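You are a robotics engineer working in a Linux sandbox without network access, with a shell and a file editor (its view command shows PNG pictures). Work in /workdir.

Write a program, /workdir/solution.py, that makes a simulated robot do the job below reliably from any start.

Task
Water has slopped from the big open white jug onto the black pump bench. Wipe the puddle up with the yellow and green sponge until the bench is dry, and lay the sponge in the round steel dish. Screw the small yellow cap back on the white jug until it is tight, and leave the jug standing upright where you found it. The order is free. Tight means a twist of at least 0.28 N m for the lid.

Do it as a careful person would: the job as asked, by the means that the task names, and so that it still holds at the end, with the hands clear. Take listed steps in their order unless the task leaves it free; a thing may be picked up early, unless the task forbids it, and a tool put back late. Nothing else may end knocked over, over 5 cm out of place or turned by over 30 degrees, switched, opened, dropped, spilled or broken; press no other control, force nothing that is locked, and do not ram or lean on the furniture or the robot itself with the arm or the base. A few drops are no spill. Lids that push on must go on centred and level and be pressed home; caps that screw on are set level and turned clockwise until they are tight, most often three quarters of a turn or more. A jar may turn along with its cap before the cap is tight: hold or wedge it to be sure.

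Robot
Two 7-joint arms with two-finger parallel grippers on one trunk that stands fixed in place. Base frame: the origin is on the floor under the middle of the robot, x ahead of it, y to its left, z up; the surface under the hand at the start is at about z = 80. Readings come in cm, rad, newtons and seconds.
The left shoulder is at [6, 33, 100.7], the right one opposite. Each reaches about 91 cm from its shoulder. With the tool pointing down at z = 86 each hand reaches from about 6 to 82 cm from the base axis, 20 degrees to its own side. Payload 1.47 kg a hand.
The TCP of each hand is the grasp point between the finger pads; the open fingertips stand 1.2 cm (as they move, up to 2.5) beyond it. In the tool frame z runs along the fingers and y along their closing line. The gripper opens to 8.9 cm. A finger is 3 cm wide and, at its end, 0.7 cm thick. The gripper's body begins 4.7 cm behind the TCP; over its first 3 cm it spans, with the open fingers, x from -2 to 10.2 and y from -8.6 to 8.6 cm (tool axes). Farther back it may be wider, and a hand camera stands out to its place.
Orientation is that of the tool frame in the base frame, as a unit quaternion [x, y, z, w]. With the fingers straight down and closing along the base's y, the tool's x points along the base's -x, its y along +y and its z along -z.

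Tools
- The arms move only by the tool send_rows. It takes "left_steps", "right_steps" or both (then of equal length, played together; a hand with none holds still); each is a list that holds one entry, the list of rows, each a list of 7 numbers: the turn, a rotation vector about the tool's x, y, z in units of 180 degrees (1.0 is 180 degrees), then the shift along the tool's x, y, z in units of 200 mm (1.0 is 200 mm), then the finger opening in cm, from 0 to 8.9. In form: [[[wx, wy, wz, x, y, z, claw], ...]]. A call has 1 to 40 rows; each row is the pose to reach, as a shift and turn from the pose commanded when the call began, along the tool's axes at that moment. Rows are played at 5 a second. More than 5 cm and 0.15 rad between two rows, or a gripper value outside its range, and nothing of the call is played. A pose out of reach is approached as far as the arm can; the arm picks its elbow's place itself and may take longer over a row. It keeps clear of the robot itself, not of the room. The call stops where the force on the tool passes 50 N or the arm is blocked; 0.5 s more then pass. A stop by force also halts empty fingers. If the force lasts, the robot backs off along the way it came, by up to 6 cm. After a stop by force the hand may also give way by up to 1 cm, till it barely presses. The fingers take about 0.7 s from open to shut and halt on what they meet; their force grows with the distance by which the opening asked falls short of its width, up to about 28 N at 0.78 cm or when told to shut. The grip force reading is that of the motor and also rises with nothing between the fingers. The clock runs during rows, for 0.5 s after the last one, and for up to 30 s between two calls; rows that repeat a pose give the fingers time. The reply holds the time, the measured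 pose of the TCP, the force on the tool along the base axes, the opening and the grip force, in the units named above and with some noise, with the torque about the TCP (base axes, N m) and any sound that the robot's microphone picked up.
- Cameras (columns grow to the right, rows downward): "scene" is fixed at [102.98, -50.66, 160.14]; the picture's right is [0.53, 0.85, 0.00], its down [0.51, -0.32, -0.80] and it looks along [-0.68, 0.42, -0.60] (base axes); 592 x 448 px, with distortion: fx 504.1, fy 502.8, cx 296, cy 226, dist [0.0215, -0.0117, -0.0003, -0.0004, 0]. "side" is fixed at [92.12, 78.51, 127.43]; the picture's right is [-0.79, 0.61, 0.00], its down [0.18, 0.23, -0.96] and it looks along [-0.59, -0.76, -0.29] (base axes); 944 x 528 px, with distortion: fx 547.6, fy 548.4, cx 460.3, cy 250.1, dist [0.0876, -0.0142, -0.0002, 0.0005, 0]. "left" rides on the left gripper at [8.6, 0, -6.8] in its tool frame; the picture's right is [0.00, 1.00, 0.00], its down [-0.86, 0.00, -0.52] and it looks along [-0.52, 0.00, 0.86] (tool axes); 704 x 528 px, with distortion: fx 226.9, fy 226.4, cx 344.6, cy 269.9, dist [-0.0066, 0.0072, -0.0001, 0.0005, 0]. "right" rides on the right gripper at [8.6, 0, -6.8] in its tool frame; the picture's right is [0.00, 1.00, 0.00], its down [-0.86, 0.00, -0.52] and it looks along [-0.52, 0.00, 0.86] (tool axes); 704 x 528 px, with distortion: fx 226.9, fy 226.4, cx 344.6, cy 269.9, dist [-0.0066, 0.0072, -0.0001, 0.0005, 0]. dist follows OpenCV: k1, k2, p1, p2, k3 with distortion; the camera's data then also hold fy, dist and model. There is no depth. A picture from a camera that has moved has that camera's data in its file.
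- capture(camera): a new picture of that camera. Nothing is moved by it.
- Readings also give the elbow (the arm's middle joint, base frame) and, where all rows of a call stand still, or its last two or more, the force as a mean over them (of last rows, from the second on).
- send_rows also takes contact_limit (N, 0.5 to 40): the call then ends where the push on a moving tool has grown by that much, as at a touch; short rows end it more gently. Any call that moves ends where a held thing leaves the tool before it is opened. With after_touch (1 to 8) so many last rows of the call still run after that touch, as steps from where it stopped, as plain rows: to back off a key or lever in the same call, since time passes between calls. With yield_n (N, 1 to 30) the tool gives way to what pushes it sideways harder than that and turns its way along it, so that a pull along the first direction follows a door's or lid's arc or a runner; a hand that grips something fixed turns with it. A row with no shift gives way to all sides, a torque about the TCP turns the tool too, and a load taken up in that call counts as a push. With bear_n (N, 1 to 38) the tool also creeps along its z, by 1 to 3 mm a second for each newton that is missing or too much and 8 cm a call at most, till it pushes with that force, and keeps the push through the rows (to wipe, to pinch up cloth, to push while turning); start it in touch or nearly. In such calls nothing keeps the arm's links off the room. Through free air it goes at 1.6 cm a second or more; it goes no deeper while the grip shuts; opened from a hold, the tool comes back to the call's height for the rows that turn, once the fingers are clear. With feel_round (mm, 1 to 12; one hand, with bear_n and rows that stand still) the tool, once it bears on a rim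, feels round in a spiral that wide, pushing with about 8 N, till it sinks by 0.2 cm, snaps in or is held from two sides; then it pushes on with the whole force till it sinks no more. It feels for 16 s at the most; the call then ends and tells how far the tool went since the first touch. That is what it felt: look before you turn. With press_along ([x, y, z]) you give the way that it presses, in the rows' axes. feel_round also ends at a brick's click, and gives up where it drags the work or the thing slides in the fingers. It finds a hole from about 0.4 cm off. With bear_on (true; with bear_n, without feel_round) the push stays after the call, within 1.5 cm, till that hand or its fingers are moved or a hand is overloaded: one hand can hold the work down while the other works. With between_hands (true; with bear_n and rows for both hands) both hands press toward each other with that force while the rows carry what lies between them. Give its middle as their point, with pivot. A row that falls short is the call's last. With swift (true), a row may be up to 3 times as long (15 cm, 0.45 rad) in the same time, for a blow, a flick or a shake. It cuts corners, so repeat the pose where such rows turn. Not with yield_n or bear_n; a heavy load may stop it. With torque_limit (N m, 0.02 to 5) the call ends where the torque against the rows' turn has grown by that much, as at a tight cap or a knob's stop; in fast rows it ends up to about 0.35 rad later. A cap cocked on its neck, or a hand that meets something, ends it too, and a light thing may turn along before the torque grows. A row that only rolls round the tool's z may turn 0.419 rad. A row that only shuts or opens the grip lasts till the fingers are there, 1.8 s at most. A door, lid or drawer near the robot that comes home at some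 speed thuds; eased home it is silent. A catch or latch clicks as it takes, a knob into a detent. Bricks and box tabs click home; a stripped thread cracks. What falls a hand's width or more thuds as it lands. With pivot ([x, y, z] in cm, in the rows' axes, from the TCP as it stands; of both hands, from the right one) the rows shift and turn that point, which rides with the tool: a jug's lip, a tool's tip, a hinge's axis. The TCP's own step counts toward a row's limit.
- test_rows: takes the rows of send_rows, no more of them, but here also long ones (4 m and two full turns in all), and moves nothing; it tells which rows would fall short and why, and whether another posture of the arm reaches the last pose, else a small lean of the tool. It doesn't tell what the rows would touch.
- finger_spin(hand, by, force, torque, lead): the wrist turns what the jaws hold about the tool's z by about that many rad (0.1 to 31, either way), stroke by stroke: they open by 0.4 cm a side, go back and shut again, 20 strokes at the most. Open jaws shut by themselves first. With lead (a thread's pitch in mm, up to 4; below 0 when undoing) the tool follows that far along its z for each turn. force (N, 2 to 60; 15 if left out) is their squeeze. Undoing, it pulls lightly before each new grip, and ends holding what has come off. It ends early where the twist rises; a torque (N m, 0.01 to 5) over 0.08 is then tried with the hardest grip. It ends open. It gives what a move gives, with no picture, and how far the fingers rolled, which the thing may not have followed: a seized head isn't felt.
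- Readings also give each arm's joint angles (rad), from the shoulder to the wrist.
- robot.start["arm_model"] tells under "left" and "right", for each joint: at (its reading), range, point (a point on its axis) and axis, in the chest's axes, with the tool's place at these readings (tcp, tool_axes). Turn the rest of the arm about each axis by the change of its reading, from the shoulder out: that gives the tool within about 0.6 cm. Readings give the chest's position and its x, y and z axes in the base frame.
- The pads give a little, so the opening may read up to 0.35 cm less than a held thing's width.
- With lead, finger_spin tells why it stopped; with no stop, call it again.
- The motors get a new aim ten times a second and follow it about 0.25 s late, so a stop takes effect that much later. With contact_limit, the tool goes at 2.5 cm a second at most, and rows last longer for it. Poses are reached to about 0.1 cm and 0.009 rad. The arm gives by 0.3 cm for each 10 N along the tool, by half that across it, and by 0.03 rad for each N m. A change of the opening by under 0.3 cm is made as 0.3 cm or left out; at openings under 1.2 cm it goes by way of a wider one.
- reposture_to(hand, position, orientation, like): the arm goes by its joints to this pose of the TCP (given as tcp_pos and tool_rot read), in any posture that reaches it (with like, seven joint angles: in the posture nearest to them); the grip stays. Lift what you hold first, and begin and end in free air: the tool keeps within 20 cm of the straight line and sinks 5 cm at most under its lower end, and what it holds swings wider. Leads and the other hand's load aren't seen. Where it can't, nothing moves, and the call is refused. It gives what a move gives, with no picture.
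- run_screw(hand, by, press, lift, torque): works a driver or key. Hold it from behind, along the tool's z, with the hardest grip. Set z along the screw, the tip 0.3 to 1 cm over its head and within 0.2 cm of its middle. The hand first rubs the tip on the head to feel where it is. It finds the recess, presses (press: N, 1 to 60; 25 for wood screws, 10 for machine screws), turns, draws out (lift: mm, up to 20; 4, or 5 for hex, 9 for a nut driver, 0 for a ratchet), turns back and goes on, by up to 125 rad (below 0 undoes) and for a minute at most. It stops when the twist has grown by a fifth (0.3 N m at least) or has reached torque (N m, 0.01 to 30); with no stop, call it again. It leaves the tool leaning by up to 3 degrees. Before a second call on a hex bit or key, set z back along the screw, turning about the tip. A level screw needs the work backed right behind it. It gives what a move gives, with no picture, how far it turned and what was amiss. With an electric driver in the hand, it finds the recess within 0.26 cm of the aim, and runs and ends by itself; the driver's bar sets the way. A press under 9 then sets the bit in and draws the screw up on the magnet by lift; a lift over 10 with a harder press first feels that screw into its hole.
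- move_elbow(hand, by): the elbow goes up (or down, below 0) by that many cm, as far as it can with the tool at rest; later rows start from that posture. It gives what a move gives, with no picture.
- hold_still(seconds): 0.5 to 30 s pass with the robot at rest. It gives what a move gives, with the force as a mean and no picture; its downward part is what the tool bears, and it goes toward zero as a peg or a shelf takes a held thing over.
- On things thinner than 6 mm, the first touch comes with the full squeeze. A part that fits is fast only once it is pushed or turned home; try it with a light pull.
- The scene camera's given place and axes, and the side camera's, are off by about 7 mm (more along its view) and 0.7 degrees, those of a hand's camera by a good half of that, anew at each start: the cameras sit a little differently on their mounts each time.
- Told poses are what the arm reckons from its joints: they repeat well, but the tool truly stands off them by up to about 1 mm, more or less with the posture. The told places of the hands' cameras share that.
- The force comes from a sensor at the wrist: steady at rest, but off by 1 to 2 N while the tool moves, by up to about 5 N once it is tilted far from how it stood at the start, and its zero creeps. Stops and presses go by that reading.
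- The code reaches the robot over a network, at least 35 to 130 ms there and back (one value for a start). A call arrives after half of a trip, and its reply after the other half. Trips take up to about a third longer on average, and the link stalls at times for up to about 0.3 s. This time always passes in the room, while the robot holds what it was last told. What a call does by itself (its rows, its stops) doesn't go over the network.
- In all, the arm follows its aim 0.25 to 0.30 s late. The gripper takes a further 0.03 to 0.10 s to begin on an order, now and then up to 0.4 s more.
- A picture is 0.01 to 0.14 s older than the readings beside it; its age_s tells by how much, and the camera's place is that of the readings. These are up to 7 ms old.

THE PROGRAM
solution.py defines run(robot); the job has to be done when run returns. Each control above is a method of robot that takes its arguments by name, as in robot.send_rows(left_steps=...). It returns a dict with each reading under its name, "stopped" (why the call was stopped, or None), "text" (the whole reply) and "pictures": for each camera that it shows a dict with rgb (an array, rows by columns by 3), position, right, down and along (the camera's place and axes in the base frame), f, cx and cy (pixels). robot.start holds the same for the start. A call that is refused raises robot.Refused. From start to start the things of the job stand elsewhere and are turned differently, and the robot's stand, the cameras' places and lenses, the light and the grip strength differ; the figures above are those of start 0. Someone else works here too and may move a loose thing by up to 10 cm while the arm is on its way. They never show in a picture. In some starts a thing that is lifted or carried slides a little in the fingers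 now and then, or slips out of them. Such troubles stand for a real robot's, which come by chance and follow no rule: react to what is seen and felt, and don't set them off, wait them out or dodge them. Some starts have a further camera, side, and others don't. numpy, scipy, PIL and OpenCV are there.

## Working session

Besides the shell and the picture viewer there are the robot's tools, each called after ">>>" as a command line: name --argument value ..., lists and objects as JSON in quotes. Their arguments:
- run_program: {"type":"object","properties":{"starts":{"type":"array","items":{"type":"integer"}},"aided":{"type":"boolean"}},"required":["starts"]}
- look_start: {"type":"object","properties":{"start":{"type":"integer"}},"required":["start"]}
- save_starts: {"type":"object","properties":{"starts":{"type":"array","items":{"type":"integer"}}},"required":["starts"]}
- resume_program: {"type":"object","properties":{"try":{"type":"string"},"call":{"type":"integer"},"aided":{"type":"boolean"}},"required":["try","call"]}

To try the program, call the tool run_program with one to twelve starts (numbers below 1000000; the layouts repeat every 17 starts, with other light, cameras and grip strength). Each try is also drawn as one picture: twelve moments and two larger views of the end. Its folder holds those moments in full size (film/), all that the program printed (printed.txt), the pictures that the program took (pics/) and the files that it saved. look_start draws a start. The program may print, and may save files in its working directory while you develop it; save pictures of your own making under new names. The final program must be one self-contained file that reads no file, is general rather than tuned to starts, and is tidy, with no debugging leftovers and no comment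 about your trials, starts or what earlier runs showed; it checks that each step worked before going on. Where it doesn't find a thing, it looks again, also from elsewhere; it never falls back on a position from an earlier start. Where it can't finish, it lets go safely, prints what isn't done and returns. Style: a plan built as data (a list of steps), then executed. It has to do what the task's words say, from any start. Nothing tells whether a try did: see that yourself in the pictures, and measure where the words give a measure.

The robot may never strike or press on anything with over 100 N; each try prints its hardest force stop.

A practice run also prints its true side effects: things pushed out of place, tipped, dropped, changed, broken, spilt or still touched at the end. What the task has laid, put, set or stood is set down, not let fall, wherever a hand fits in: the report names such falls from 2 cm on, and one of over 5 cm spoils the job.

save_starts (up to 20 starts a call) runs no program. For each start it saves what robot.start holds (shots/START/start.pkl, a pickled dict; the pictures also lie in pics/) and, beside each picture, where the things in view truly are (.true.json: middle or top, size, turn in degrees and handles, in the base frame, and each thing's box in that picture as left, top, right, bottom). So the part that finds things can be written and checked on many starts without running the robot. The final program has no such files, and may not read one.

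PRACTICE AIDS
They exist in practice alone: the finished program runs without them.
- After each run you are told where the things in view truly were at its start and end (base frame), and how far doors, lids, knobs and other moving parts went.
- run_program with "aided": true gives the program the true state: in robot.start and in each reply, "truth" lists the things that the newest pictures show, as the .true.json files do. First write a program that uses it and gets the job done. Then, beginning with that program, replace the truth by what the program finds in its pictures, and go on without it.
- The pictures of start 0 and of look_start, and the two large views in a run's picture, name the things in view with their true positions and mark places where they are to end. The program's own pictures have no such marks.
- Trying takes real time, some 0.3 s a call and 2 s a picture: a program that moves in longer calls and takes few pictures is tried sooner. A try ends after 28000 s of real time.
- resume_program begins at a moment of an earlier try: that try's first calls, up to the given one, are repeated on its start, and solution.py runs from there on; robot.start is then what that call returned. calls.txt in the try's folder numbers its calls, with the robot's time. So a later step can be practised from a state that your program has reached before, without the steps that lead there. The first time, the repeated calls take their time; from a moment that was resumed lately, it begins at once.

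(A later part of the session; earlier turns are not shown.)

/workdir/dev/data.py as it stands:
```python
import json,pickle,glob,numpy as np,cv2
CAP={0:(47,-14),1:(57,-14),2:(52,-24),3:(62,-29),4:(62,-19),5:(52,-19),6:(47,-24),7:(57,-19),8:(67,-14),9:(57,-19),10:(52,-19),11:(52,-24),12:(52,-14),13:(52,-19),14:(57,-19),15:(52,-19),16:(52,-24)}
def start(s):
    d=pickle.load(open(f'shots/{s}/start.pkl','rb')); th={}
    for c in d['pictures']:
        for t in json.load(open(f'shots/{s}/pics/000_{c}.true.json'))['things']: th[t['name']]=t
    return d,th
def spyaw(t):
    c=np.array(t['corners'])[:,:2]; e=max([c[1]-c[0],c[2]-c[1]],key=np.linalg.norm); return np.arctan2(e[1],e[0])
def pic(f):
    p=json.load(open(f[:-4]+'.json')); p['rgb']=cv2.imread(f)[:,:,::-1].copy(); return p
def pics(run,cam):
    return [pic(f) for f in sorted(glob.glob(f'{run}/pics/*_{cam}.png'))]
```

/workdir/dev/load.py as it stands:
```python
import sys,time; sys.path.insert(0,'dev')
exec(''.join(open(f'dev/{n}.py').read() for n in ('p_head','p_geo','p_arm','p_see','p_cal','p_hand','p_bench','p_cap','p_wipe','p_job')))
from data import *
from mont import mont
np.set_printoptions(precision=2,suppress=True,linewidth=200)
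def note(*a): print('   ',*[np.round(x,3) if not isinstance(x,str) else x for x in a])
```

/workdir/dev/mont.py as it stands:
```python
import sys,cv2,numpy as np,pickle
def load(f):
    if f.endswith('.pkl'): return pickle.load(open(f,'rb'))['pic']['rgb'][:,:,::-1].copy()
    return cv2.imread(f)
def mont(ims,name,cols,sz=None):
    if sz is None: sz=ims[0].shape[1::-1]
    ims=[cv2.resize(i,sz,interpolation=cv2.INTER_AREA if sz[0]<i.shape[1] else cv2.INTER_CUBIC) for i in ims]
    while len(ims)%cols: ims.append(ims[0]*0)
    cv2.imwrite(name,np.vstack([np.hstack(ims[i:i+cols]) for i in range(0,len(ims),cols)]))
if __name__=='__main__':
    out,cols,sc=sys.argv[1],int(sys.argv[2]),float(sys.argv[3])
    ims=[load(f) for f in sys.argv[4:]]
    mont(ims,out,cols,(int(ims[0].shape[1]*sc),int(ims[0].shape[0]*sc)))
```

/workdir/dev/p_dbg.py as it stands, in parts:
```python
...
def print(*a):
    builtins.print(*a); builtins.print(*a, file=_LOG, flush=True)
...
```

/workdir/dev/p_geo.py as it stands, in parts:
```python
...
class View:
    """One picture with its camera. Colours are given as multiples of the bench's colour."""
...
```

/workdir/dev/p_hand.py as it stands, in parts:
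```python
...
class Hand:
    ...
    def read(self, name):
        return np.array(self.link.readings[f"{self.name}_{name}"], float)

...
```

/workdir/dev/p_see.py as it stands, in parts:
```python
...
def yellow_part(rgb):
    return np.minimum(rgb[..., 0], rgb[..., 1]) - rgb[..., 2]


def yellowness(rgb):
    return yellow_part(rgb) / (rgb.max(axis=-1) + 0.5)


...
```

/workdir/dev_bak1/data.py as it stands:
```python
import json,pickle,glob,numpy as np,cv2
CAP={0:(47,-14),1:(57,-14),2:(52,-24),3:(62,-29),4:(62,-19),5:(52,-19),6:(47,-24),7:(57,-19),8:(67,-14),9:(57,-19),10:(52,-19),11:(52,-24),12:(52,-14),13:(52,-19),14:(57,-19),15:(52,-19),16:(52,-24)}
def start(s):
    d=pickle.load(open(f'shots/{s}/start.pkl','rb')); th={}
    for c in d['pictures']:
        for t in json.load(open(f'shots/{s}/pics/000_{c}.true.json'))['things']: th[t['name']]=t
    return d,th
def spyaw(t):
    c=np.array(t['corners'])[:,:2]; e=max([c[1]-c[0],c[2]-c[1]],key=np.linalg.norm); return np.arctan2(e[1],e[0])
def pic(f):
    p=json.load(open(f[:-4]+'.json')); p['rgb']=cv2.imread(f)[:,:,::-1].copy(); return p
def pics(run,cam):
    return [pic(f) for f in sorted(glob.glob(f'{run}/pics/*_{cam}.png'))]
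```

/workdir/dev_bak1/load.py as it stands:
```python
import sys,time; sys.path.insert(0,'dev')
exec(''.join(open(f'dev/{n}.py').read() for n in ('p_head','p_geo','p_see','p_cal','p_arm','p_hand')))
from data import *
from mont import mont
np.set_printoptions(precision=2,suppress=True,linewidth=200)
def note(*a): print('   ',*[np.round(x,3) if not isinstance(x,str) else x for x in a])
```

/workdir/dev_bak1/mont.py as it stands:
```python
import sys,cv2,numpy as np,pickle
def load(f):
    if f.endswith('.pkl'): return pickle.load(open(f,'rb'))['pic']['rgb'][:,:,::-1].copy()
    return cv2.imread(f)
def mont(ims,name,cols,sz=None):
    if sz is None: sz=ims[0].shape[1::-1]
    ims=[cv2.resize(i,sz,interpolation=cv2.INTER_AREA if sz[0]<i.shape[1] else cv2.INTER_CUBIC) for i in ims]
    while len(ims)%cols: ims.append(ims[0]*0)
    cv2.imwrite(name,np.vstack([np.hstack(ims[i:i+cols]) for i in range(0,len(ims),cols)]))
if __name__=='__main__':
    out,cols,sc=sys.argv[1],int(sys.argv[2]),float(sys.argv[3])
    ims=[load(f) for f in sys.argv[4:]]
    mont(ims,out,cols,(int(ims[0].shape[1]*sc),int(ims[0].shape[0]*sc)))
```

>>> run_program --starts '[0,4,8]' --aided true

```text
start 0: the program ran to its end; ended at 160 s after 91 calls; force stops 0; side effects: none; picture: runs/014_start0/film.png
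truly, at the start (base frame, cm): sponge middle [30.9, 7.8, 81.6]; steel parts dish middle [48.6, 39.5, 82.1], turned -147.0 degrees; water jug middle [49.3, -43.8, 93.4], turned 4.0 degrees
truly, at the end (base frame, cm): sponge middle [48.9, 39.6, 83.0]; steel parts dish middle [48.6, 39.5, 82.1], turned -147.0 degrees; water jug middle [49.3, -43.8, 93.4], turned 3.0 degrees; lid middle [49.3, -43.8, 106.1], turned 153.0 degrees
truly, parts that move: pump outlet clamp screw turns from 0 (shut) to 720 (open) degrees: 630 at the start, 630 to 630 on the way, 630 at the end; gauge coupler first cam lever turns from 0 (shut) to 125 (open) degrees: 0 at the start, 0 to 0 on the way, 0 at the end; gauge coupler second cam lever turns from 0 (shut) to 125 (open) degrees: 0 at the start, 0 to 0 on the way, 0 at the end; test valve lever turns from 0 (shut) to 90 (open) degrees: 0 at the start, 0 to 0 on the way, 0 at the end; spare clamp screw turns from 0 (shut) to 720 (open) degrees: 0 at the start, 0 to 0 on the way, 0 at the end; spare clamp screw turns from 0 (shut) to 720 (open) degrees: 0 at the start, 0 to 0 on the way, 0 at the end; dust cap second cam lever turns from 0 (shut) to 125 (open) degrees: -0 at the start, -0 to -0 on the way, -0 at the end; gauge needle turns from 0 (shut) to 270 (open) degrees: 0 at the start, 0 to 0 on the way, 0 at the end
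The jug is capped, the bench dry and the sponge in the dish.

start 4: the program ran to its end; ended at 158 s after 99 calls; force stops 0; side effects: none; picture: runs/014_start4/film.png
truly, at the start (base frame, cm): sponge middle [53.3, -14.2, 81.6]; steel parts dish middle [55.4, 41.7, 82.1], turned 131.0 degrees; water jug middle [51.7, -30.0, 93.4], turned -10.0 degrees
truly, at the end (base frame, cm): sponge middle [55.8, 41.9, 83.0]; steel parts dish middle [55.4, 41.7, 82.1], turned 131.0 degrees; water jug middle [51.7, -30.0, 93.4], turned -10.0 degrees
truly, parts that move: gauge coupler first cam lever turns from 0 (shut) to 125 (open) degrees: 0 at the start, 0 to 0 on the way, 0 at the end; test valve lever turns from 0 (shut) to 90 (open) degrees: 0 at the start, 0 to 0 on the way, 0 at the end; gauge coupler second cam lever turns from 0 (shut) to 125 (open) degrees: 0 at the start, 0 to 0 on the way, 0 at the end; spare clamp screw turns from 0 (shut) to 720 (open) degrees: 0 at the start, 0 to 0 on the way, 0 at the end; dust cap second cam lever turns from 0 (shut) to 125 (open) degrees: -0 at the start, -0 to -0 on the way, -0 at the end; dust cap first cam lever turns from 0 (shut) to 125 (open) degrees: -0 at the start, -0 to -0 on the way, -0 at the end; pump outlet clamp screw turns from 0 (shut) to 720 (open) degrees: 630 at the start, 630 to 630 on the way, 630 at the end; gauge needle turns from 0 (shut) to 270 (open) degrees: 0 at the start, 0 to 0 on the way, 0 at the end
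Trouble while trying to set the cap on the neck: the cap is not to be seen in the fingers.
Trouble while trying to set the cap on the neck: the cap is not to be seen in the fingers.
Trouble while trying to set the cap on the neck: the cap is not to be seen in the fingers.
Trouble while trying to set the cap on the neck: the cap is not to be seen in the fingers.
Trouble while trying to set the cap on the neck: the cap is not to be seen in the fingers.
Trouble while trying to set the cap on the neck: the cap is not to be seen in the fingers.
Not done: set the cap on the neck; screw the cap tight on the jug.

start 8: the program ran to its end; ended at 186 s after 97 calls; force stops 0; side effects: none; picture: runs/014_start8/film.png
truly, at the start (base frame, cm): sponge middle [66.4, -3.5, 81.6]; steel parts dish middle [63.9, 45.4, 82.1], turned -20.0 degrees; water jug middle [53.1, -31.8, 93.4], turned -92.0 degrees
truly, at the end (base frame, cm): sponge middle [64.2, 45.6, 83.0]; steel parts dish middle [63.9, 45.4, 82.1], turned -20.0 degrees; water jug middle [53.1, -31.8, 93.4], turned -93.0 degrees; lid middle [53.1, -31.8, 106.1], turned 150.0 degrees
truly, parts that move: gauge coupler first cam lever turns from 0 (shut) to 125 (open) degrees: 0 at the start, 0 to 0 on the way, 0 at the end; gauge coupler second cam lever turns from 0 (shut) to 125 (open) degrees: 0 at the start, 0 to 0 on the way, 0 at the end; test valve lever turns from 0 (shut) to 90 (open) degrees: 0 at the start, 0 to 0 on the way, 0 at the end; pump outlet clamp screw turns from 0 (shut) to 720 (open) degrees: 630 at the start, 630 to 630 on the way, 630 at the end; spare clamp screw turns from 0 (shut) to 720 (open) degrees: 0 at the start, 0 to 0 on the way, 0 at the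 end; dust cap second cam lever turns from 0 (shut) to 125 (open) degrees: -0 at the start, -0 to -0 on the way, -0 at the end; dust cap first cam lever turns from 0 (shut) to 125 (open) degrees: -0 at the start, -0 to -0 on the way, -0 at the end; gauge needle turns from 0 (shut) to 270 (open) degrees: 0 at the start, 0 to 0 on the way, 0 at the end
The jug is capped, the bench dry and the sponge in the dish.
```

```bash
cd /workdir; for s in 0 8; do grep -v '^  \[.*pic' runs/014_start$s/log.txt | cut -c1-170; done; head -40 runs/014_start4/log.txt | cut -c1-200
```

```text
== measure the jug 0.0
mouth [ 48.761 -43.987] 1.0 1.894 0.917
mouth [ 49.781 -43.621] 1.0 1.898 0.903
jug [ 49.271 -43.804] 6.875
== pick up the cap 12.8
cap [ 46.58  -14.598] 2.466 1.0
cap grasp [ 46.58  -14.598  82.75   -1.222   0.   ] 1.5 12.312
mount right [ 0.508 -0.074 -0.044  0.009  0.003 -0.002]
cap [ 46.967 -14.021] 2.418 1.0
width 4.72 27.2 [ 46.98 -13.99  82.76] [ 0.86   0.173 -0.429  2.29   0.113  0.7   -1.571]
== set the cap on the neck 29.4
mouth [ 48.795 -43.905] 1.0 1.867 1.0
jug [ 49.305 -43.722] 6.875
held [-0.13   0.024  0.088] [-0.049  0.028  0.   ] 0.152
held [-0.134  0.058  0.121] [-0.023  0.064  0.001] 0.116
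  [21] t=39.9 stopped in row 5 (right hand): the force on the tool changed by as much as was asked; the commanded pose now lies on the row's line, as far along as t
set 1.0 [ 49.361 -43.716 106.778] [ 0.3 -0.3  0.2] [0.   0.   0.02]
  [22] t=44.5 stopped in row 3 (right hand): it sank and bears again, or is held from two sides; the commanded pose is now the measured one
felt [ 49.321 -43.842 105.238] [0.8 0.4 0.5] [ 0.   -0.03  0.01]
cap [ 49.345 -43.789] 2.401 0.986
== screw the cap tight on the jug 50.1
cap [ 49.338 -43.799] 2.398 1.0
on neck [ 49.338 -43.799] [0.018 0.043]
twist 0.3 0.02 [ 49.28 -43.78 107.82] [-4.3  0.1 12.9]
twist 0.6 0.02 [ 49.27 -43.78 107.8 ] [-2.5  0.3 12.4]
twist 0.9 0.06 [ 49.27 -43.79 107.78] [-2.6  0.1 12.4]
twist 1.2 0.03 [ 49.26 -43.79 107.77] [-2.1  0.1 12.1]
twist 1.5 0.03 [ 49.25 -43.82 107.75] [-3.8  1.1 11. ]
twist 1.8 0.01 [ 49.24 -43.82 107.73] [-4.   0.8 10.9]
twist 2.1 0.02 [ 49.22 -43.81 107.71] [-5.6  1.1 12.2]
twist 2.4 0.0 [ 49.21 -43.8  107.68] [-5.5  1.3 11.7]
twist 2.7 0.04 [ 49.21 -43.79 107.66] [-7.1  1.6 13.1]
twist 3.0 -0.01 [ 49.21 -43.77 107.64] [-7.2  1.4 12.6]
twist 3.3 0.03 [ 49.22 -43.77 107.63] [-7.6  1.9 12.6]
twist 3.6 0.05 [ 49.21 -43.77 107.6 ] [-7.9  1.9 12.4]
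twist 3.9 0.03 [ 49.22 -43.76 107.58] [-7.6  2.  12.3]
twist 4.2 0.02 [ 49.24 -43.77 107.56] [-8.3  2.1 13.2]
twist 4.5 0.34 [ 49.24 -43.76 107.55] [-7.6  1.9 12.5]
twist 4.57 0.3 [ 49.3  -43.7  107.53] [-6.2  2.6 12. ]
twist 4.64 0.44 [ 49.31 -43.69 107.54] [-3.6  1.3 10.7]
cap [ 49.246 -43.748] 2.346 1.0
== draw the right hand back 92.5
== outline the puddle 100.3
mount left [-0.291  0.273 -0.852 -0.001 -0.001  0.   ]
puddle [44.11   9.579] 49.2
== pick up the sponge 105.5
sponge [31.012  7.787] [6.485 9.523] 8.616
sponge [30.982  7.914] [6.505 9.62 ] 8.531
sponge grasp [30.982  7.914 83.2    1.72   0.   ] 36.098
width 4.8 7.7 [30.99  7.79 83.41] [ 0.553 -0.159  0.243  2.639  0.061  0.649 -0.682]
held sponge [-5.2  4.9]
held sponge [-5.3  4.9]
== wipe the bench dry 119.8
wipe yaw 0.0 2.0
held sponge [-5.   4.8]
  [71] t=127.8 stopped in row 7 (left hand): the force on the tool changed by as much as was asked; the commanded pose now lies on the row's line, as far along as th
touch 1.0 [43.92  4.96 83.71]
wipe [43.98 14.28 83.28] [-0.4 -2.6  4. ]
wipe [45.27 14.46 83.15] [-3.7 -1.3  5.6]
wipe [45.81  5.37 83.21] [-0.3  3.6  4.7]
wipe [44.06  4.85 83.25] [2.9 1.  4.1]
wipe [43.71 14.1  83.21] [ 0.3 -3.3  4.7]
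wipe [45.3  14.51 83.11] [-4.  -1.1  5.6]
wipe [45.85  5.33 83.19] [-0.4  3.5  4.9]
remains [0. 0. 0.]
held sponge [-4.   4.9]
== lay the sponge in the dish 143.7
dish [48.8 39.3] [48.734 39.524] 7.606 0.583
dish [48.734 39.524] [48.706 39.485] 7.553 0.722
held sponge [-4.6  4.8]
  [87] t=153.7 stopped in row 12 (left hand): the force on the tool changed by as much as was asked; the commanded pose now lies on the row's line, as far along as t
dish touch 1.0 [49.   39.62 85.12]
sponge [49.098 39.653] [9.541 6.456] 31.759
dish [48.956 39.985] [48.702 39.5  ] 7.556 1.0
== draw the left hand back 157.2
The jug is capped, the bench dry and the sponge in the dish.
== measure the jug 0.0
mouth [ 53.634 -31.588] 0.976 1.831 0.792
mouth [ 52.64  -31.885] 1.0 1.831 0.847
jug [ 53.137 -31.737] 71.047
== pick up the cap 11.8
cap [ 67.435 -13.898] 2.432 0.986
cap grasp [ 67.291 -13.727  82.948  -4.014   0.15 ] 1.5 3.783
mount right [-0.614  0.067 -0.155 -0.002  0.005  0.001]
cap [ 66.986 -14.084] 2.469 1.0
width 4.75 28.2 [ 66.81 -13.94  82.98] [ 0.986  0.904 -0.901  1.482  0.62   1.025  0.876]
== set the cap on the neck 31.5
mouth [ 52.59  -31.906] 1.0 1.842 0.833
jug [ 53.087 -31.757] 75.63
held [-0.056 -0.004  0.009] [-0.048 -0.004  0.   ] 0.247
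held [-0.039  0.035 -0.056] [-0.09   0.039  0.   ] 0.306
  [21] t=40.8 stopped in row 5 (right hand): the force on the tool changed by as much as was asked; the commanded pose now lies on the row's line, as far along as t
set 1.0 [ 53.081 -31.753 106.708] [ 0.2  0.  -0.2] [-0.04  0.04  0.  ]
felt [ 53.004 -31.726 105.189] [-6.6 -1.4  7.5] [-0.06  0.26 -0.03]
cap [ 53.07  -31.835] 2.407 0.958
== screw the cap tight on the jug 69.6
cap [ 53.08 -31.83] 2.408 0.972
on neck [ 53.08 -31.83] [ 0.076 -0.105]
twist 0.3 0.04 [ 52.96 -31.79 107.83] [-2.2 -3.  11.7]
twist 0.6 0.0 [ 52.98 -31.76 107.8 ] [-4.  -2.1 13.4]
twist 0.9 0.03 [ 53.01 -31.74 107.79] [ 1.3 -0.3 10.4]
twist 1.2 0.05 [ 53.05 -31.74 107.79] [ 1.3 -0.9 12.5]
twist 1.5 0.05 [ 53.09 -31.74 107.77] [ 1.7 -0.9 12.8]
twist 1.8 0.05 [ 53.14 -31.75 107.73] [ 3.4 -2.5 12.3]
twist 2.1 0.03 [ 53.13 -31.78 107.72] [ 5.6 -2.1 11.5]
twist 2.4 0.02 [ 53.17 -31.84 107.72] [ 1.8 -1.5 12.5]
twist 2.7 0.05 [ 53.17 -31.87 107.71] [ 3.7 -4.3 11.9]
twist 3.0 0.05 [ 53.15 -31.89 107.68] [ 4.3 -4.  11.7]
twist 3.3 0.04 [ 53.13 -31.93 107.66] [ 2.9 -1.9 12.4]
twist 3.6 0.05 [ 53.12 -31.98 107.66] [-1.  -4.1 12.4]
twist 3.9 0.04 [ 53.08 -31.99 107.65] [-0.6 -3.9 11.8]
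twist 4.2 0.05 [ 53.05 -31.98 107.64] [-0.8 -3.7 11.3]
twist 4.5 0.36 [ 53.02 -31.97 107.63] [-3.2 -4.4 11.8]
twist 4.57 0.44 [ 53.01 -31.97 107.62] [-3.4 -4.4 11.7]
cap [ 53.019 -32.019] 2.289 0.972
== draw the right hand back 109.0
== outline the puddle 116.3
mount left [-0.12  -0.025  0.256  0.006 -0.002 -0.   ]
puddle [63.71  9.55] 52.56
== pick up the sponge 122.0
sponge [66.404 -3.501] [9.508 6.577] 67.38
slide [-0.808  3.917] [66.179 -3.501 85.198  0.    -0.15 ]
  [60] t=128.6 stopped in row 8 (left hand): the force on the tool changed by as much as was asked; the commanded pose now lies on the row's line, as far along as th
sponge [65.486  0.325] [9.521 6.549] 66.949
sponge [65.409  0.294] [9.572 6.539] 66.801
sponge grasp [65.409  0.294 83.2    1.166  0.   ] 13.907
width 4.75 7.7 [65.46  0.19 83.49] [ 0.672  0.902 -0.288  1.11   0.246  1.162 -1.587]
held sponge [-3.2  4.7]
held sponge [-3.5  4.8]
== wipe the bench dry 144.2
wipe yaw 0.175 2.0
held sponge [-1.9  4.6]
  [76] t=151.2 stopped in row 9 (left hand): the force on the tool changed by as much as was asked; the commanded pose now lies on the row's line, as far along as th
touch 1.0 [64.    4.77 83.65]
wipe [62.26 14.31 83.31] [ 1.  -3.   4.2]
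wipe [63.98 14.96 83.27] [-2.8 -1.6  4.9]
wipe [66.23  5.69 83.2 ] [-0.9  3.4  5.3]
wipe [64.1   4.71 83.27] [2.3 1.6 5. ]
wipe [62.09 13.94 83.23] [ 0.3 -3.6  5.1]
wipe [63.98 14.97 83.16] [-3.5 -1.9  5.5]
wipe [66.19  5.74 83.2 ] [-1.   3.4  5.1]
remains [0.337 0.    0.   ]
held sponge [-1.4  4.6]
== lay the sponge in the dish 168.3
dish [63.5  45.95] [63.843 45.401] 7.576 0.597
dish [64.343 45.651] [63.829 45.363] 7.526 0.722
held sponge [-2.1  4.7]
  [93] t=178.3 stopped in row 13 (left hand): the force on the tool changed by as much as was asked; the commanded pose now lies on the row's line, as far along as t
dish touch 1.0 [64.01 45.54 85.12]
sponge [64.152 45.628] [9.569 6.49 ] 33.69
dish [63.829 45.863] [63.821 45.354] 7.546 1.0
== draw the left hand back 181.7
The jug is capped, the bench dry and the sponge in the dish.
== measure the jug 0.0
  [3] pic right [51.09, -38.22, 116.39] ('sponge', [53.3, -14.2, 81.6], None, None) ('steel ', [55.4, 41.7, 82.1], 131.0, 0) ('water ', [51.7, -30.0, 93.4], -10.0, 0) ('lid', [62.0, -19.0, 81.1], 90.0
mouth [ 51.439 -30.078] 1.0 1.829 0.75
  [5] pic right [50.86, -21.5, 116.31]
mouth [ 51.712 -29.949] 1.0 1.822 0.903
jug [ 51.575 -30.013] 2.292
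== pick up the cap 12.2
  [7] pic right [62.1, -18.85, 104.14]
cap [ 61.846 -19.054] 2.404 1.0
cap grasp [ 61.973 -18.706  83.05   -1.92   -0.25 ] 1.203 2.95
  [9] pic right [61.96, -18.69, 89.49]
mount right [ 0.081  0.193 -0.345 -0.    -0.001  0.005]
cap [ 61.941 -19.152] 2.424 1.0
width 4.72 27.3 [ 61.97 -18.82  83.05] [ 0.553  0.644 -0.3    1.557 -0.021  1.115 -0.911]
== set the cap on the neck 27.8
  [15] pic right [52.13, -38.61, 116.3] ('lid', [52.1, -38.3, 114.6], 121.0, 17)
mouth [ 51.596 -30.145] 1.0 1.829 1.0
  [17] pic right [51.05, -21.63, 116.25] ('lid', [51.1, -21.8, 114.7], -59.0, 19)
mouth [ 51.726 -29.956] 1.0 1.834 1.0
jug [ 51.59  -30.021] 174.179
  [19] pic right [51.62, -29.99, 116.24] ('lid', [51.7, -29.8, 114.7], -60.0, 4)
held [-0.268  0.072 -0.126] [-0.37   0.071 -0.006] 0.63
  [21] pic right [51.66, -30.7, 111.7] ('lid', [51.7, -30.5, 110.2], -61.0, 4)
held [ 0.264  0.136 -1.039] [ 0.16   0.136 -0.919] 6.189
Trouble while trying to set the cap on the neck: the cap is not to be seen in the fingers.
== set the cap on the neck 42.1
  [24] pic right [51.03, -21.37, 116.32] ('lid', [51.1, -21.6, 114.8], -59.0, 18)
mouth [ 51.761 -29.919] 1.0 1.84 1.0
jug [ 51.624 -29.983] 171.887
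  [26] pic right [51.66, -30.09, 116.3] ('lid', [51.7, -29.9, 114.8], -60.0, 4)
held [-0.305  0.094 -0.146] [-0.407  0.093 -0.026] 0.733
  [28] pic right [51.72, -30.67, 111.74] ('lid', [51.8, -30.5, 110.2], -60.0, 4)
held [ 0.05   0.055 -0.703] [-0.054  0.054 -0.583] 4.543
Trouble while trying to set the cap on the neck: the cap is not to be seen in the fingers.
== set the cap on the neck 48.6
  [31] pic right [51.03, -21.44, 116.22] ('lid', [51.1, -21.6, 114.7], -59.0, 18)
mouth [ 51.777 -29.932] 1.0 1.844 0.986
jug [ 51.64  -29.997] 171.887
  [33] pic right [51.59, -29.98, 116.32] ('lid', [51.6, -29.8, 114.8], -60.0, 5)
held [-0.255  0.077 -0.156] [-0.357  0.077 -0.036] 0.739
```

View /workdir/runs/014_start8/film.png

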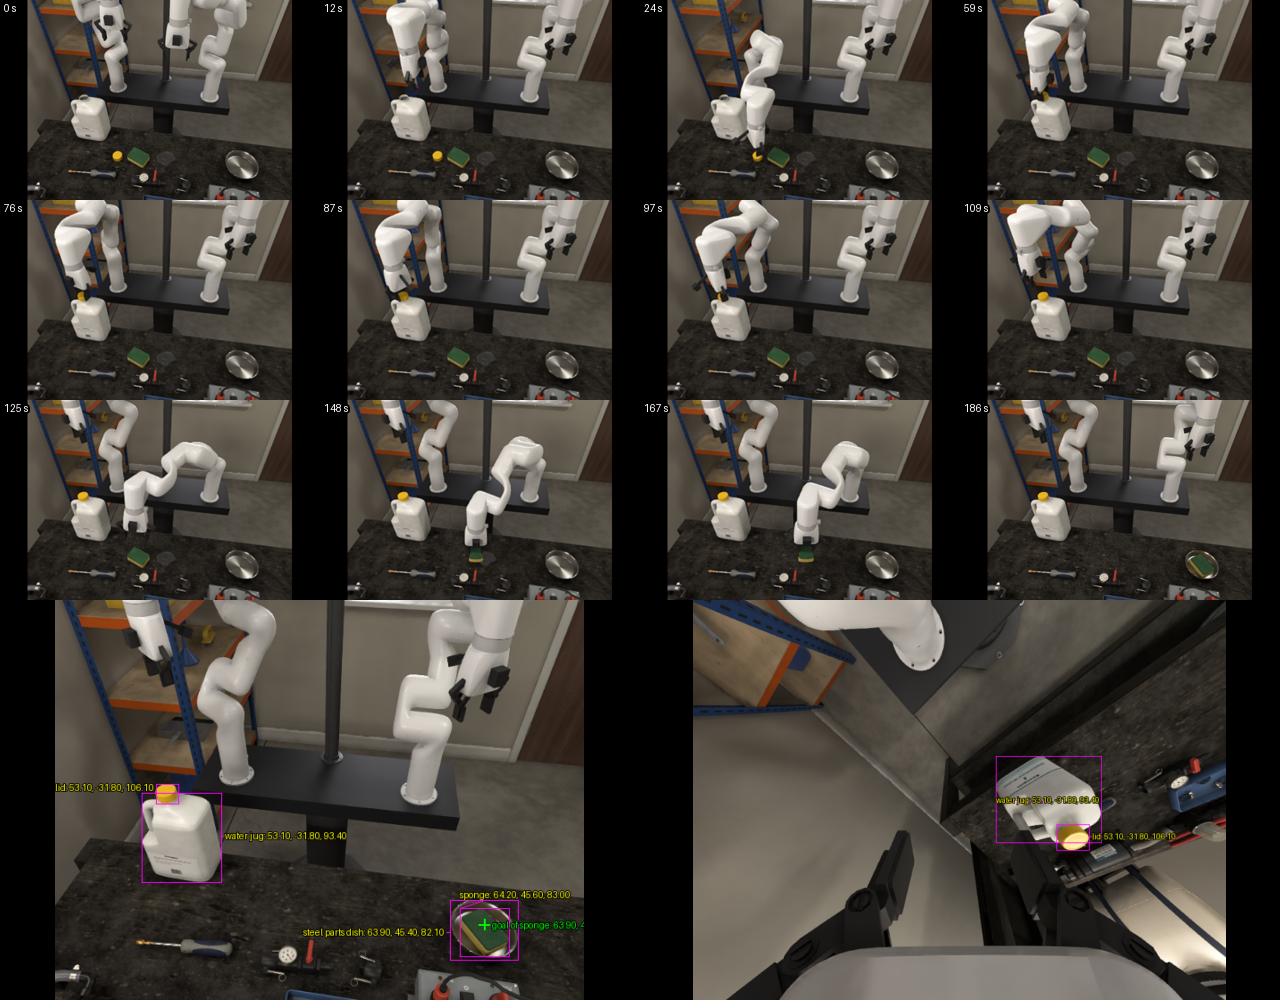

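```bash
cd /workdir; ls runs/014_start4/pics | head -40 | tr '\n' ' '; python - <<'E'
import sys; sys.path.insert(0,'dev')
from mont import *; import glob
F=sorted(glob.glob('runs/014_start4/pics/*_right.png'))
print(F[:12])
ims=[cv2.imread(f)[150:390,225:465] for f in F[4:10]]
F=sorted(glob.glob('runs/014_start8/pics/*_right.png'))
ims+=[cv2.imread(f)[150:390,225:465] for f in F[5:8]]
F=sorted(glob.glob('runs/014_start0/pics/*_right.png'))
ims+=[cv2.imread(f)[150:390,225:465] for f in F[5:8]]
mont(ims,'pics/a.png',3,(480,480))
E
```

```text
000_left.json 000_left.png 000_right.json 000_right.png 000_scene.json 000_scene.png 000_side.json 000_side.png 004_right.json 004_right.png 007_right.json 007_right.png 010_right.json 010_right.png 012_right.json 012_right.png 020_right.json 020_right.png 023_right.json 023_right.png 025_right.json 025_right.png 027_right.json 027_right.png 031_right.json 031_right.png 033_right.json 033_right.png 035_right.json 035_right.png 039_right.json 039_right.png 041_right.json 041_right.png 043_right.json 043_right.png 047_right.json 047_right.png 049_right.json 049_right.png ['runs/014_start4/pics/000_right.png', 'runs/014_start4/pics/004_right.png', 'runs/014_start4/pics/007_right.png', 'runs/014_start4/pics/010_right.png', 'runs/014_start4/pics/012_right.png', 'runs/014_start4/pics/020_right.png', 'runs/014_start4/pics/023_right.png', 'runs/014_start4/pics/025_right.png', 'runs/014_start4/pics/027_right.png', 'runs/014_start4/pics/031_right.png', 'runs/014_start4/pics/033_right.png', 'runs/014_start4/pics/035_right.png']
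```

View /workdir/pics/a.png

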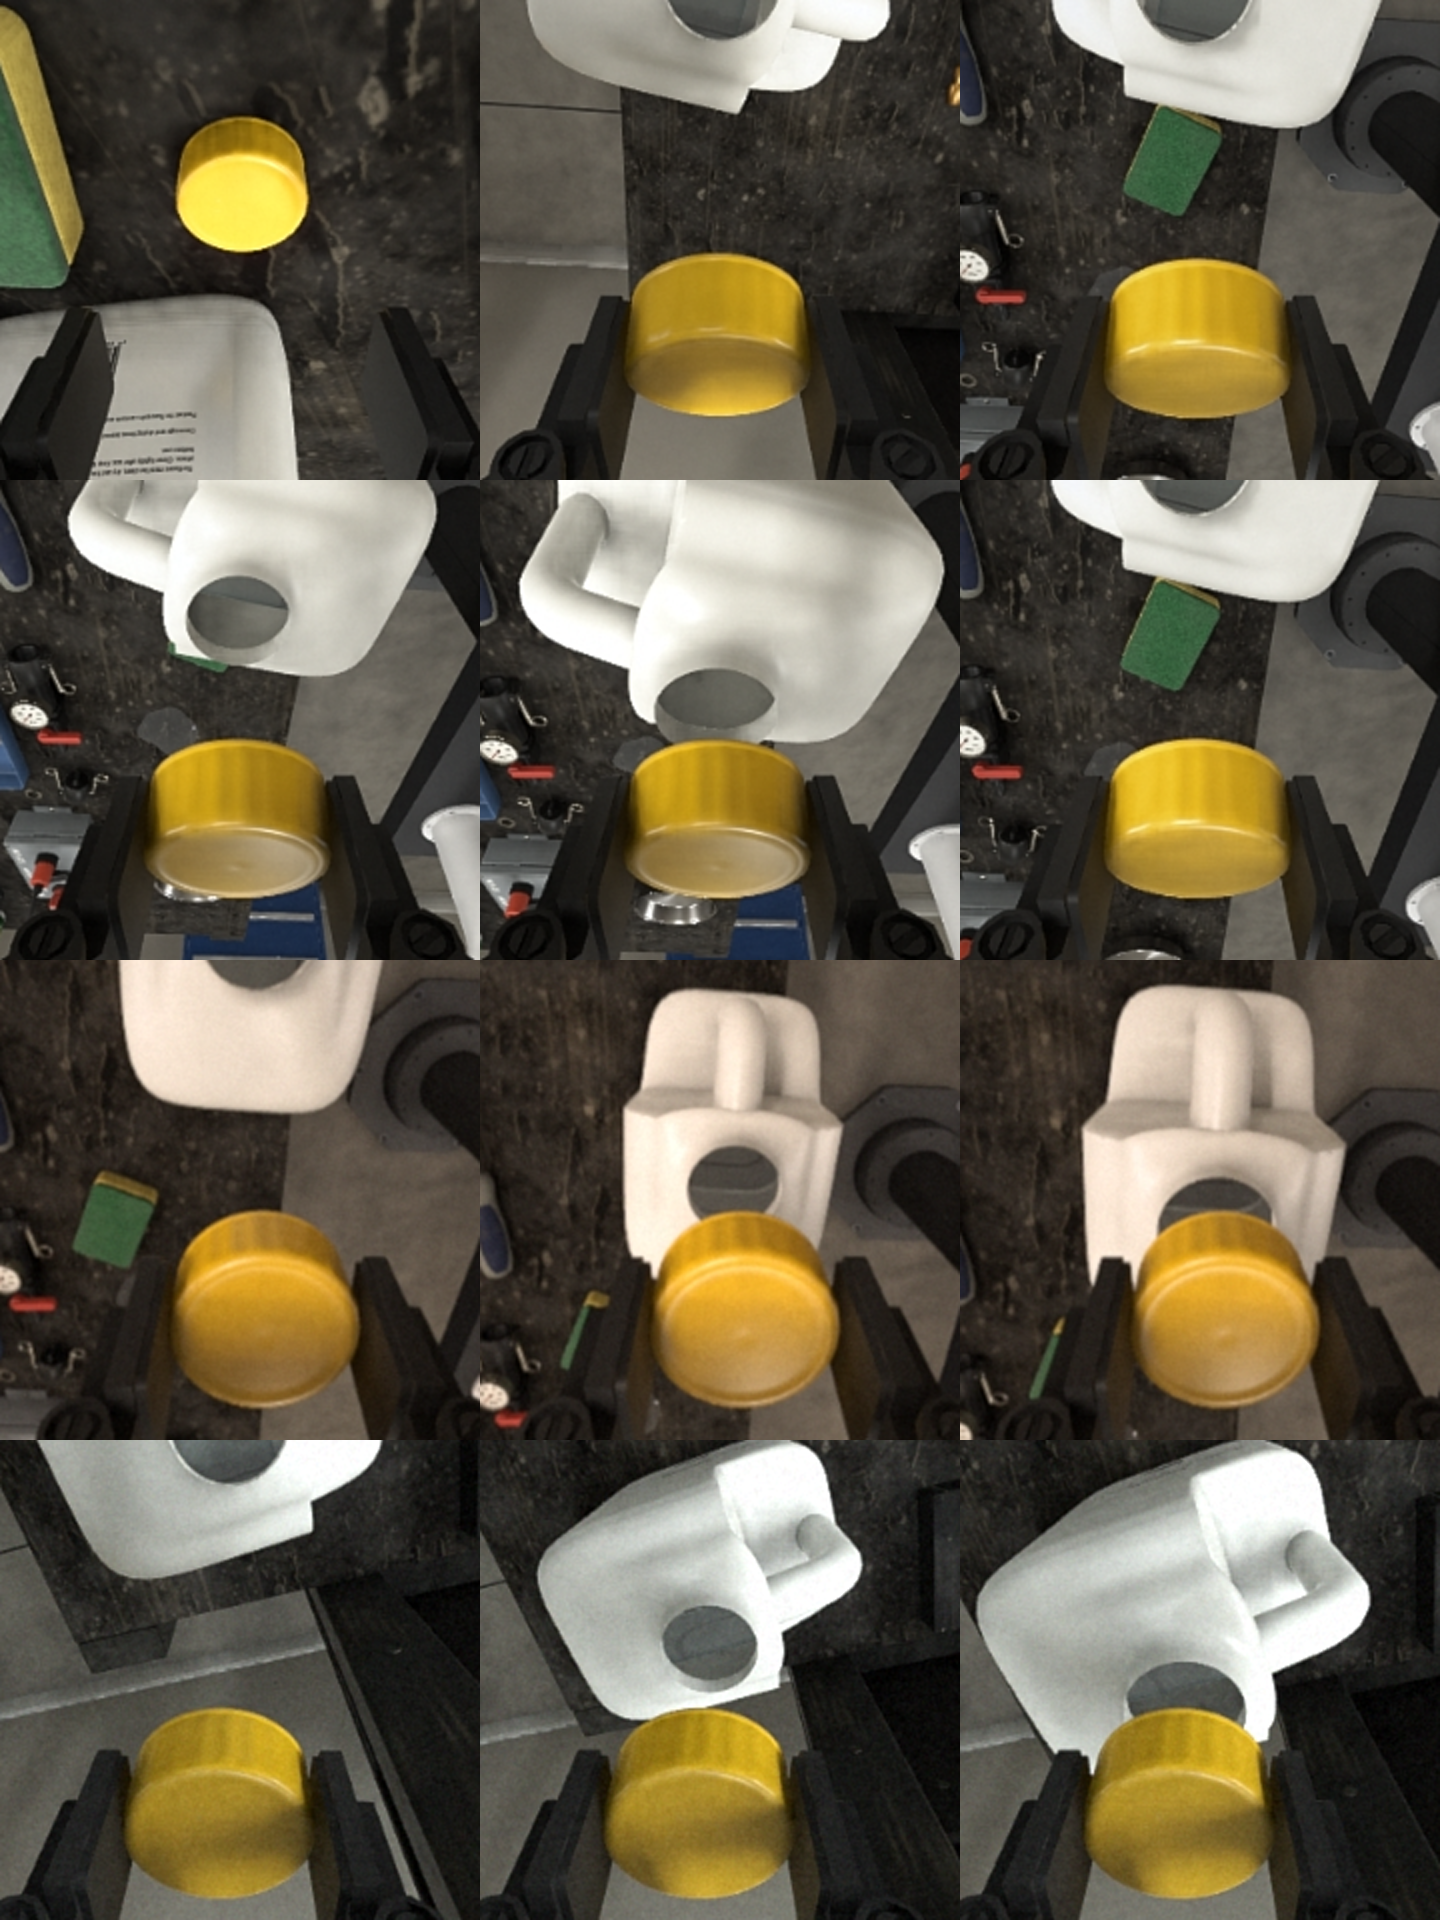

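```bash
cd /workdir; cat runs/014_start4/pics/025_right.json; ls runs/014_start4/pics | grep -v -e png -e 'right.json' -e left.json; head -30 runs/014_start4/calls.txt | cut -c1-250; grep -n -A3 "Not done\|free the right" runs/014_start4/log.txt | cut -c1-200; grep "lid" runs/014_start4/log.txt | cut -c1-120 | tail -22
```

```text
{"position": [52.24, -40.0, 120.63], "right": [-0.9978, -0.0663, -0.0044], "down": [-0.0496, 0.7003, 0.7121], "along": [-0.0442, 0.7107, -0.7021], "f": 226.9, "cx": 344.6, "cy": 269.9, "fy": 226.4, "dist": [-0.0066, 0.0072, -0.0001, 0.0005, 0], "model": "radial", "age_s": 0.052}000_scene.json
000_side.json
1 3.1 s send_rows
2 6.4 s send_rows
3 6.5 s capture
4 12.2 s send_rows
5 12.3 s capture
6 17.5 s send_rows
7 17.6 s capture
8 20.0 s send_rows
9 20.1 s capture
10 22.1 s send_rows
11 24.5 s send_rows
12 26.1 s send_rows
13 27.8 s send_rows
14 31.4 s send_rows
15 31.5 s capture
16 37.3 s send_rows
17 37.4 s capture
18 39.1 s send_rows
19 39.2 s capture
20 40.7 s send_rows
21 40.8 s capture
22 42.1 s send_rows
23 43.7 s send_rows
24 43.8 s capture
25 45.6 s send_rows
26 45.6 s capture
27 47.1 s send_rows
28 47.2 s capture
29 48.6 s send_rows
30 50.3 s send_rows
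71:== free the right hand 74.2
72-== draw the right hand back 84.8
73-== outline the puddle 90.4
74-  [63] pic left [52.97, 5.01, 110.08] ('lid', [62.2, -19.0, 81.1], 97.0, 0)
--
118:Not done: set the cap on the neck; screw the cap tight on the jug.
  [3] pic right [51.09, -38.22, 116.39] ('sponge', [53.3, -14.2, 81.6], None, None) ('steel ', [55.4, 41.7, 82.1], 131.0
  [15] pic right [52.13, -38.61, 116.3] ('lid', [52.1, -38.3, 114.6], 121.0, 17)
  [17] pic right [51.05, -21.63, 116.25] ('lid', [51.1, -21.8, 114.7], -59.0, 19)
  [19] pic right [51.62, -29.99, 116.24] ('lid', [51.7, -29.8, 114.7], -60.0, 4)
  [21] pic right [51.66, -30.7, 111.7] ('lid', [51.7, -30.5, 110.2], -61.0, 4)
  [24] pic right [51.03, -21.37, 116.32] ('lid', [51.1, -21.6, 114.8], -59.0, 18)
  [26] pic right [51.66, -30.09, 116.3] ('lid', [51.7, -29.9, 114.8], -60.0, 4)
  [28] pic right [51.72, -30.67, 111.74] ('lid', [51.8, -30.5, 110.2], -60.0, 4)
  [31] pic right [51.03, -21.44, 116.22] ('lid', [51.1, -21.6, 114.7], -59.0, 18)
  [33] pic right [51.59, -29.98, 116.32] ('lid', [51.6, -29.8, 114.8], -60.0, 5)
  [35] pic right [51.8, -30.66, 111.66] ('lid', [51.8, -30.5, 110.2], -59.0, 6)
  [38] pic right [51.14, -21.35, 116.28] ('lid', [51.2, -21.6, 114.9], -59.0, 21)
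  [40] pic right [51.62, -30.04, 116.31] ('lid', [51.7, -29.9, 114.9], -60.0, 6)
  [42] pic right [51.74, -30.72, 111.58] ('lid', [51.8, -30.6, 110.2], -60.0, 6)
  [45] pic right [51.1, -21.4, 116.31] ('lid', [51.1, -21.7, 114.9], -59.0, 21)
  [47] pic right [51.62, -30.04, 116.24] ('lid', [51.7, -29.9, 114.8], -60.0, 7)
  [49] pic right [51.73, -30.86, 111.79] ('lid', [51.8, -30.7, 110.4], -60.0, 6)
  [52] pic right [51.0, -21.39, 116.33] ('lid', [51.0, -21.6, 114.9], -58.0, 21)
  [54] pic right [51.63, -30.03, 116.24] ('lid', [51.7, -29.9, 114.8], -60.0, 6)
  [56] pic right [51.67, -30.71, 111.64] ('lid', [51.7, -30.6, 110.2], -60.0, 6)
  [63] pic left [52.97, 5.01, 110.08] ('lid', [62.2, -19.0, 81.1], 97.0, 0)
```

```bash
cd /workdir; for r in 010_start4 014_start8 014_start0 011_start2 011_start6 011_start7 011_start3 010_start1; do echo $r; grep "pic right.*lid" runs/$r/log.txt | sed -e "s/('sponge'[^)]*)//; s/('steel [^)]*)//; s/('water [^)]*)//" | cut -c1-120 | head -7; done
```

```text
010_start4
  [3] pic right [54.26, -30.94, 118.35]    ('lid', [62.0, -19.0, 81.1], 90.0, 0)
  [15] pic right [61.95, -19.11, 92.01] ('lid', [62.0, -19.0, 90.3], 90.0, 1)
  [17] pic right [51.49, -29.68, 116.21] ('lid', [51.6, -29.6, 114.5], 151.0, 1)
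014_start8
  [3] pic right [54.1, -38.92, 116.3]    ('lid', [67.0, -14.0, 81.1], 90.0, 0)
  [15] pic right [52.82, -23.2, 116.25] ('lid', [52.9, -23.0, 114.4], 51.0, 9)
  [17] pic right [53.12, -31.79, 116.2] ('lid', [53.2, -31.9, 114.4], 52.0, 0)
  [19] pic right [53.08, -31.62, 111.75] ('lid', [53.1, -31.7, 110.0], 51.0, 0)
  [26] pic right [53.06, -31.65, 114.04]  ('lid', [53.1, -31.8, 106.3], 50.0, 0)
  [51] pic right [52.99, -31.95, 116.29] ('lid', [53.1, -31.8, 106.1], 150.0, 0)
014_start0
  [5] pic right [50.98, -35.62, 116.31] ('lid', [47.0, -14.0, 81.1], 90.0, 0)
  [15] pic right [47.07, -52.1, 116.26] ('lid', [47.1, -52.1, 114.6], 56.0, 0)
  [17] pic right [49.31, -43.73, 116.25] ('lid', [49.3, -43.7, 114.6], 56.0, 0)
  [19] pic right [49.28, -43.63, 111.56] ('lid', [49.3, -43.6, 109.9], 56.0, 0)
  [26] pic right [49.35, -43.82, 114.0] ('lid', [49.3, -43.8, 106.3], 55.0, 0)
  [52] pic right [49.26, -43.57, 116.36]  ('lid', [49.3, -43.8, 106.1], 153.0, 0)
011_start2
  [7] pic right [45.95, -36.83, 116.35] ('lid', [52.0, -24.0, 81.1], 90.0, 0)
  [15] pic right [51.92, -23.86, 82.75] ('lid', [52.0, -23.9, 81.1], 90.0, 0)
  [17] pic right [51.87, -23.86, 92.05] ('lid', [52.0, -23.9, 90.4], 90.0, 0)
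  [20] pic right [46.84, -37.96, 116.37] ('lid', [46.9, -37.9, 114.7], 176.0, 0)
  [22] pic right [40.91, -53.81, 116.23] ('lid', [40.9, -54.0, 114.6], -4.0, 0)
  [26] pic right [43.7, -45.66, 108.0]  ('lid', [43.8, -45.7, 106.3], 63.0, 0)
  [60] pic right [43.77, -45.5, 107.65]  ('lid', [43.8, -45.5, 106.1], 148.0, 0)
011_start6
  [3] pic right [40.28, -48.9, 116.35]    ('lid', [47.0, -24.0, 81.1], 90.0, 0)
  [15] pic right [46.9, -24.06, 92.0] ('lid', [46.9, -24.0, 90.4], 90.0, 0)
  [17] pic right [43.63, -31.06, 116.34] ('lid', [43.6, -31.0, 114.7], -90.0, 1)
  [19] pic right [40.52, -47.73, 116.26] ('lid', [40.6, -47.7, 114.6], 91.0, 0)
  [23] pic right [41.98, -39.36, 108.04] ('lid', [42.0, -39.3, 106.3], 158.0, 0)
  [58] pic right [42.11, -39.1, 107.63]  ('lid', [42.1, -39.1, 106.1], -117.0, 0)
011_start7
  [5] pic right [49.71, -36.25, 116.34] ('lid', [57.0, -19.0, 81.1], 90.0, 0)
  [13] pic right [57.06, -19.16, 82.8] ('lid', [57.0, -19.1, 81.1], 90.0, 0)
  [15] pic right [57.17, -19.13, 92.01] ('lid', [57.1, -19.1, 90.3], 90.0, 1)
  [18] pic right [49.21, -36.01, 116.26] ('lid', [49.2, -36.1, 114.6], 175.0, 0)
  [20] pic right [44.89, -52.67, 116.35] ('lid', [44.9, -52.6, 114.6], -5.0, 0)
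  [24] pic right [47.06, -44.33, 108.06] ('lid', [47.0, -44.3, 106.3], 62.0, 0)
  [54] pic right [47.27, -44.05, 107.74]  ('lid', [47.2, -44.2, 106.1], 149.0, 0)
011_start3
  [3] pic right [48.44, -49.32, 116.35]    ('lid', [62.0, -29.0, 81.1], 90.0, 0)
  [15] pic right [62.03, -28.95, 82.8] ('lid', [62.1, -29.0, 81.1], 90.0, 0)
  [17] pic right [62.02, -29.02, 91.98] ('lid', [62.1, -29.0, 90.3], 90.0, 0)
  [19] pic right [53.2, -35.06, 116.29] ('lid', [53.2, -35.0, 114.6], -109.0, 0)
  [21] pic right [49.45, -51.71, 116.4] ('lid', [49.5, -51.8, 114.7], 71.0, 0)
  [25] pic right [51.48, -43.4, 109.53] ('lid', [51.5, -43.4, 107.9], 139.0, 0)
010_start1
  [3] pic right [51.74, -32.24, 118.32]    ('lid', [57.0, -14.0, 81.1], 90.0, 0)
  [13] pic right [57.02, -14.04, 82.76] ('lid', [56.9, -14.0, 81.1], 90.0, 0)
  [15] pic right [57.04, -14.04, 92.03] ('lid', [56.9, -14.0, 90.4], 90.0, 0)
  [17] pic right [47.02, -30.98, 116.26] ('lid', [47.0, -30.9, 115.3], 71.0, 0)
```

```bash
cd /workdir; grep -v "^  \[.*pic left" runs/010_start1/log.txt | cut -c1-150 | sed -n 8,24p; cat > dev/t20.py <<'E'
exec(open('dev/load.py').read())
ims=[]
for f in ['014_start4/pics/020','014_start4/pics/025','014_start4/pics/027','014_start8/pics/022','014_start8/pics/024','014_start0/pics/022','014_start0/pics/024']:
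    import os
    F=f'runs/{f}_right.png'
    if not os.path.exists(F): print('no',F, sorted(glob.glob(F[:-14]+'*right.png'))[4:9]); continue
    v=View(pic(F),True); r=v.rgb[240:400,270:420]
    a=yellow_part(r); b=yellowness(r); c=yellow_part(r)/(r.max(-1)+.1)
    row=[np.clip(x*255,0,255).astype(np.uint8) for x in (a/np.percentile(a,90),b,c,np.minimum(b,.3)/.3)]
    ims.append(np.vstack(row))
cv2.imwrite('pics/a.png',cv2.resize(np.hstack(ims),None,fx=1.6,fy=1.6))
E
python dev/t20.py
```

```text
  [7] pic right [56.36, -14.37, 104.05]
cap [ 57.24  -14.379] 2.48 1.0
cap yaw -1.571 1.5 5.085
  [9] pic right [57.27, -14.38, 88.99]
mount right [-0.37  -0.23  -0.109 -0.002  0.003 -0.004]
cap [ 57.073 -14.054] 2.448 1.0
mouth [ 47.016 -31.012] 1.0 1.925 0.764
width 4.72 28.1 [ 57.02 -14.04  82.76] [ 0.897  0.494 -0.599  1.901  0.363  0.855 -1.459]
  [13] pic right [57.02, -14.04, 82.76] ('lid', [56.9, -14.0, 81.1], 90.0, 0)
held [-0.091 -0.001  2.787] 0.15
  [15] pic right [57.04, -14.04, 92.03] ('lid', [56.9, -14.0, 90.4], 90.0, 0)
held [-0.11  -0.044  2.806] 0.134
== set_cap 20.1
  [17] pic right [47.02, -30.98, 116.26] ('lid', [47.0, -30.9, 115.3], 71.0, 0)
held [-0.137 -0.018  2.21 ] 0.111
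mouth [ 47.351 -30.691] 0.931 1.791 0.347
TROUBLE the jug is not to be seen where it was
no runs/014_start8/pics/022_right.png []
no runs/014_start8/pics/024_right.png []
```

```bash
cd /workdir; ls runs/014_start8/pics | grep right.png | tr '\n' ' '; sed -i "s#'014_start8/pics/022','014_start8/pics/024'#'014_start8/pics/023','014_start8/pics/025'#" dev/t20.py; python dev/t20.py
```

```text
000_right.png 004_right.png 007_right.png 010_right.png 013_right.png 020_right.png 023_right.png 025_right.png 034_right.png 036_right.png 066_right.png 
```

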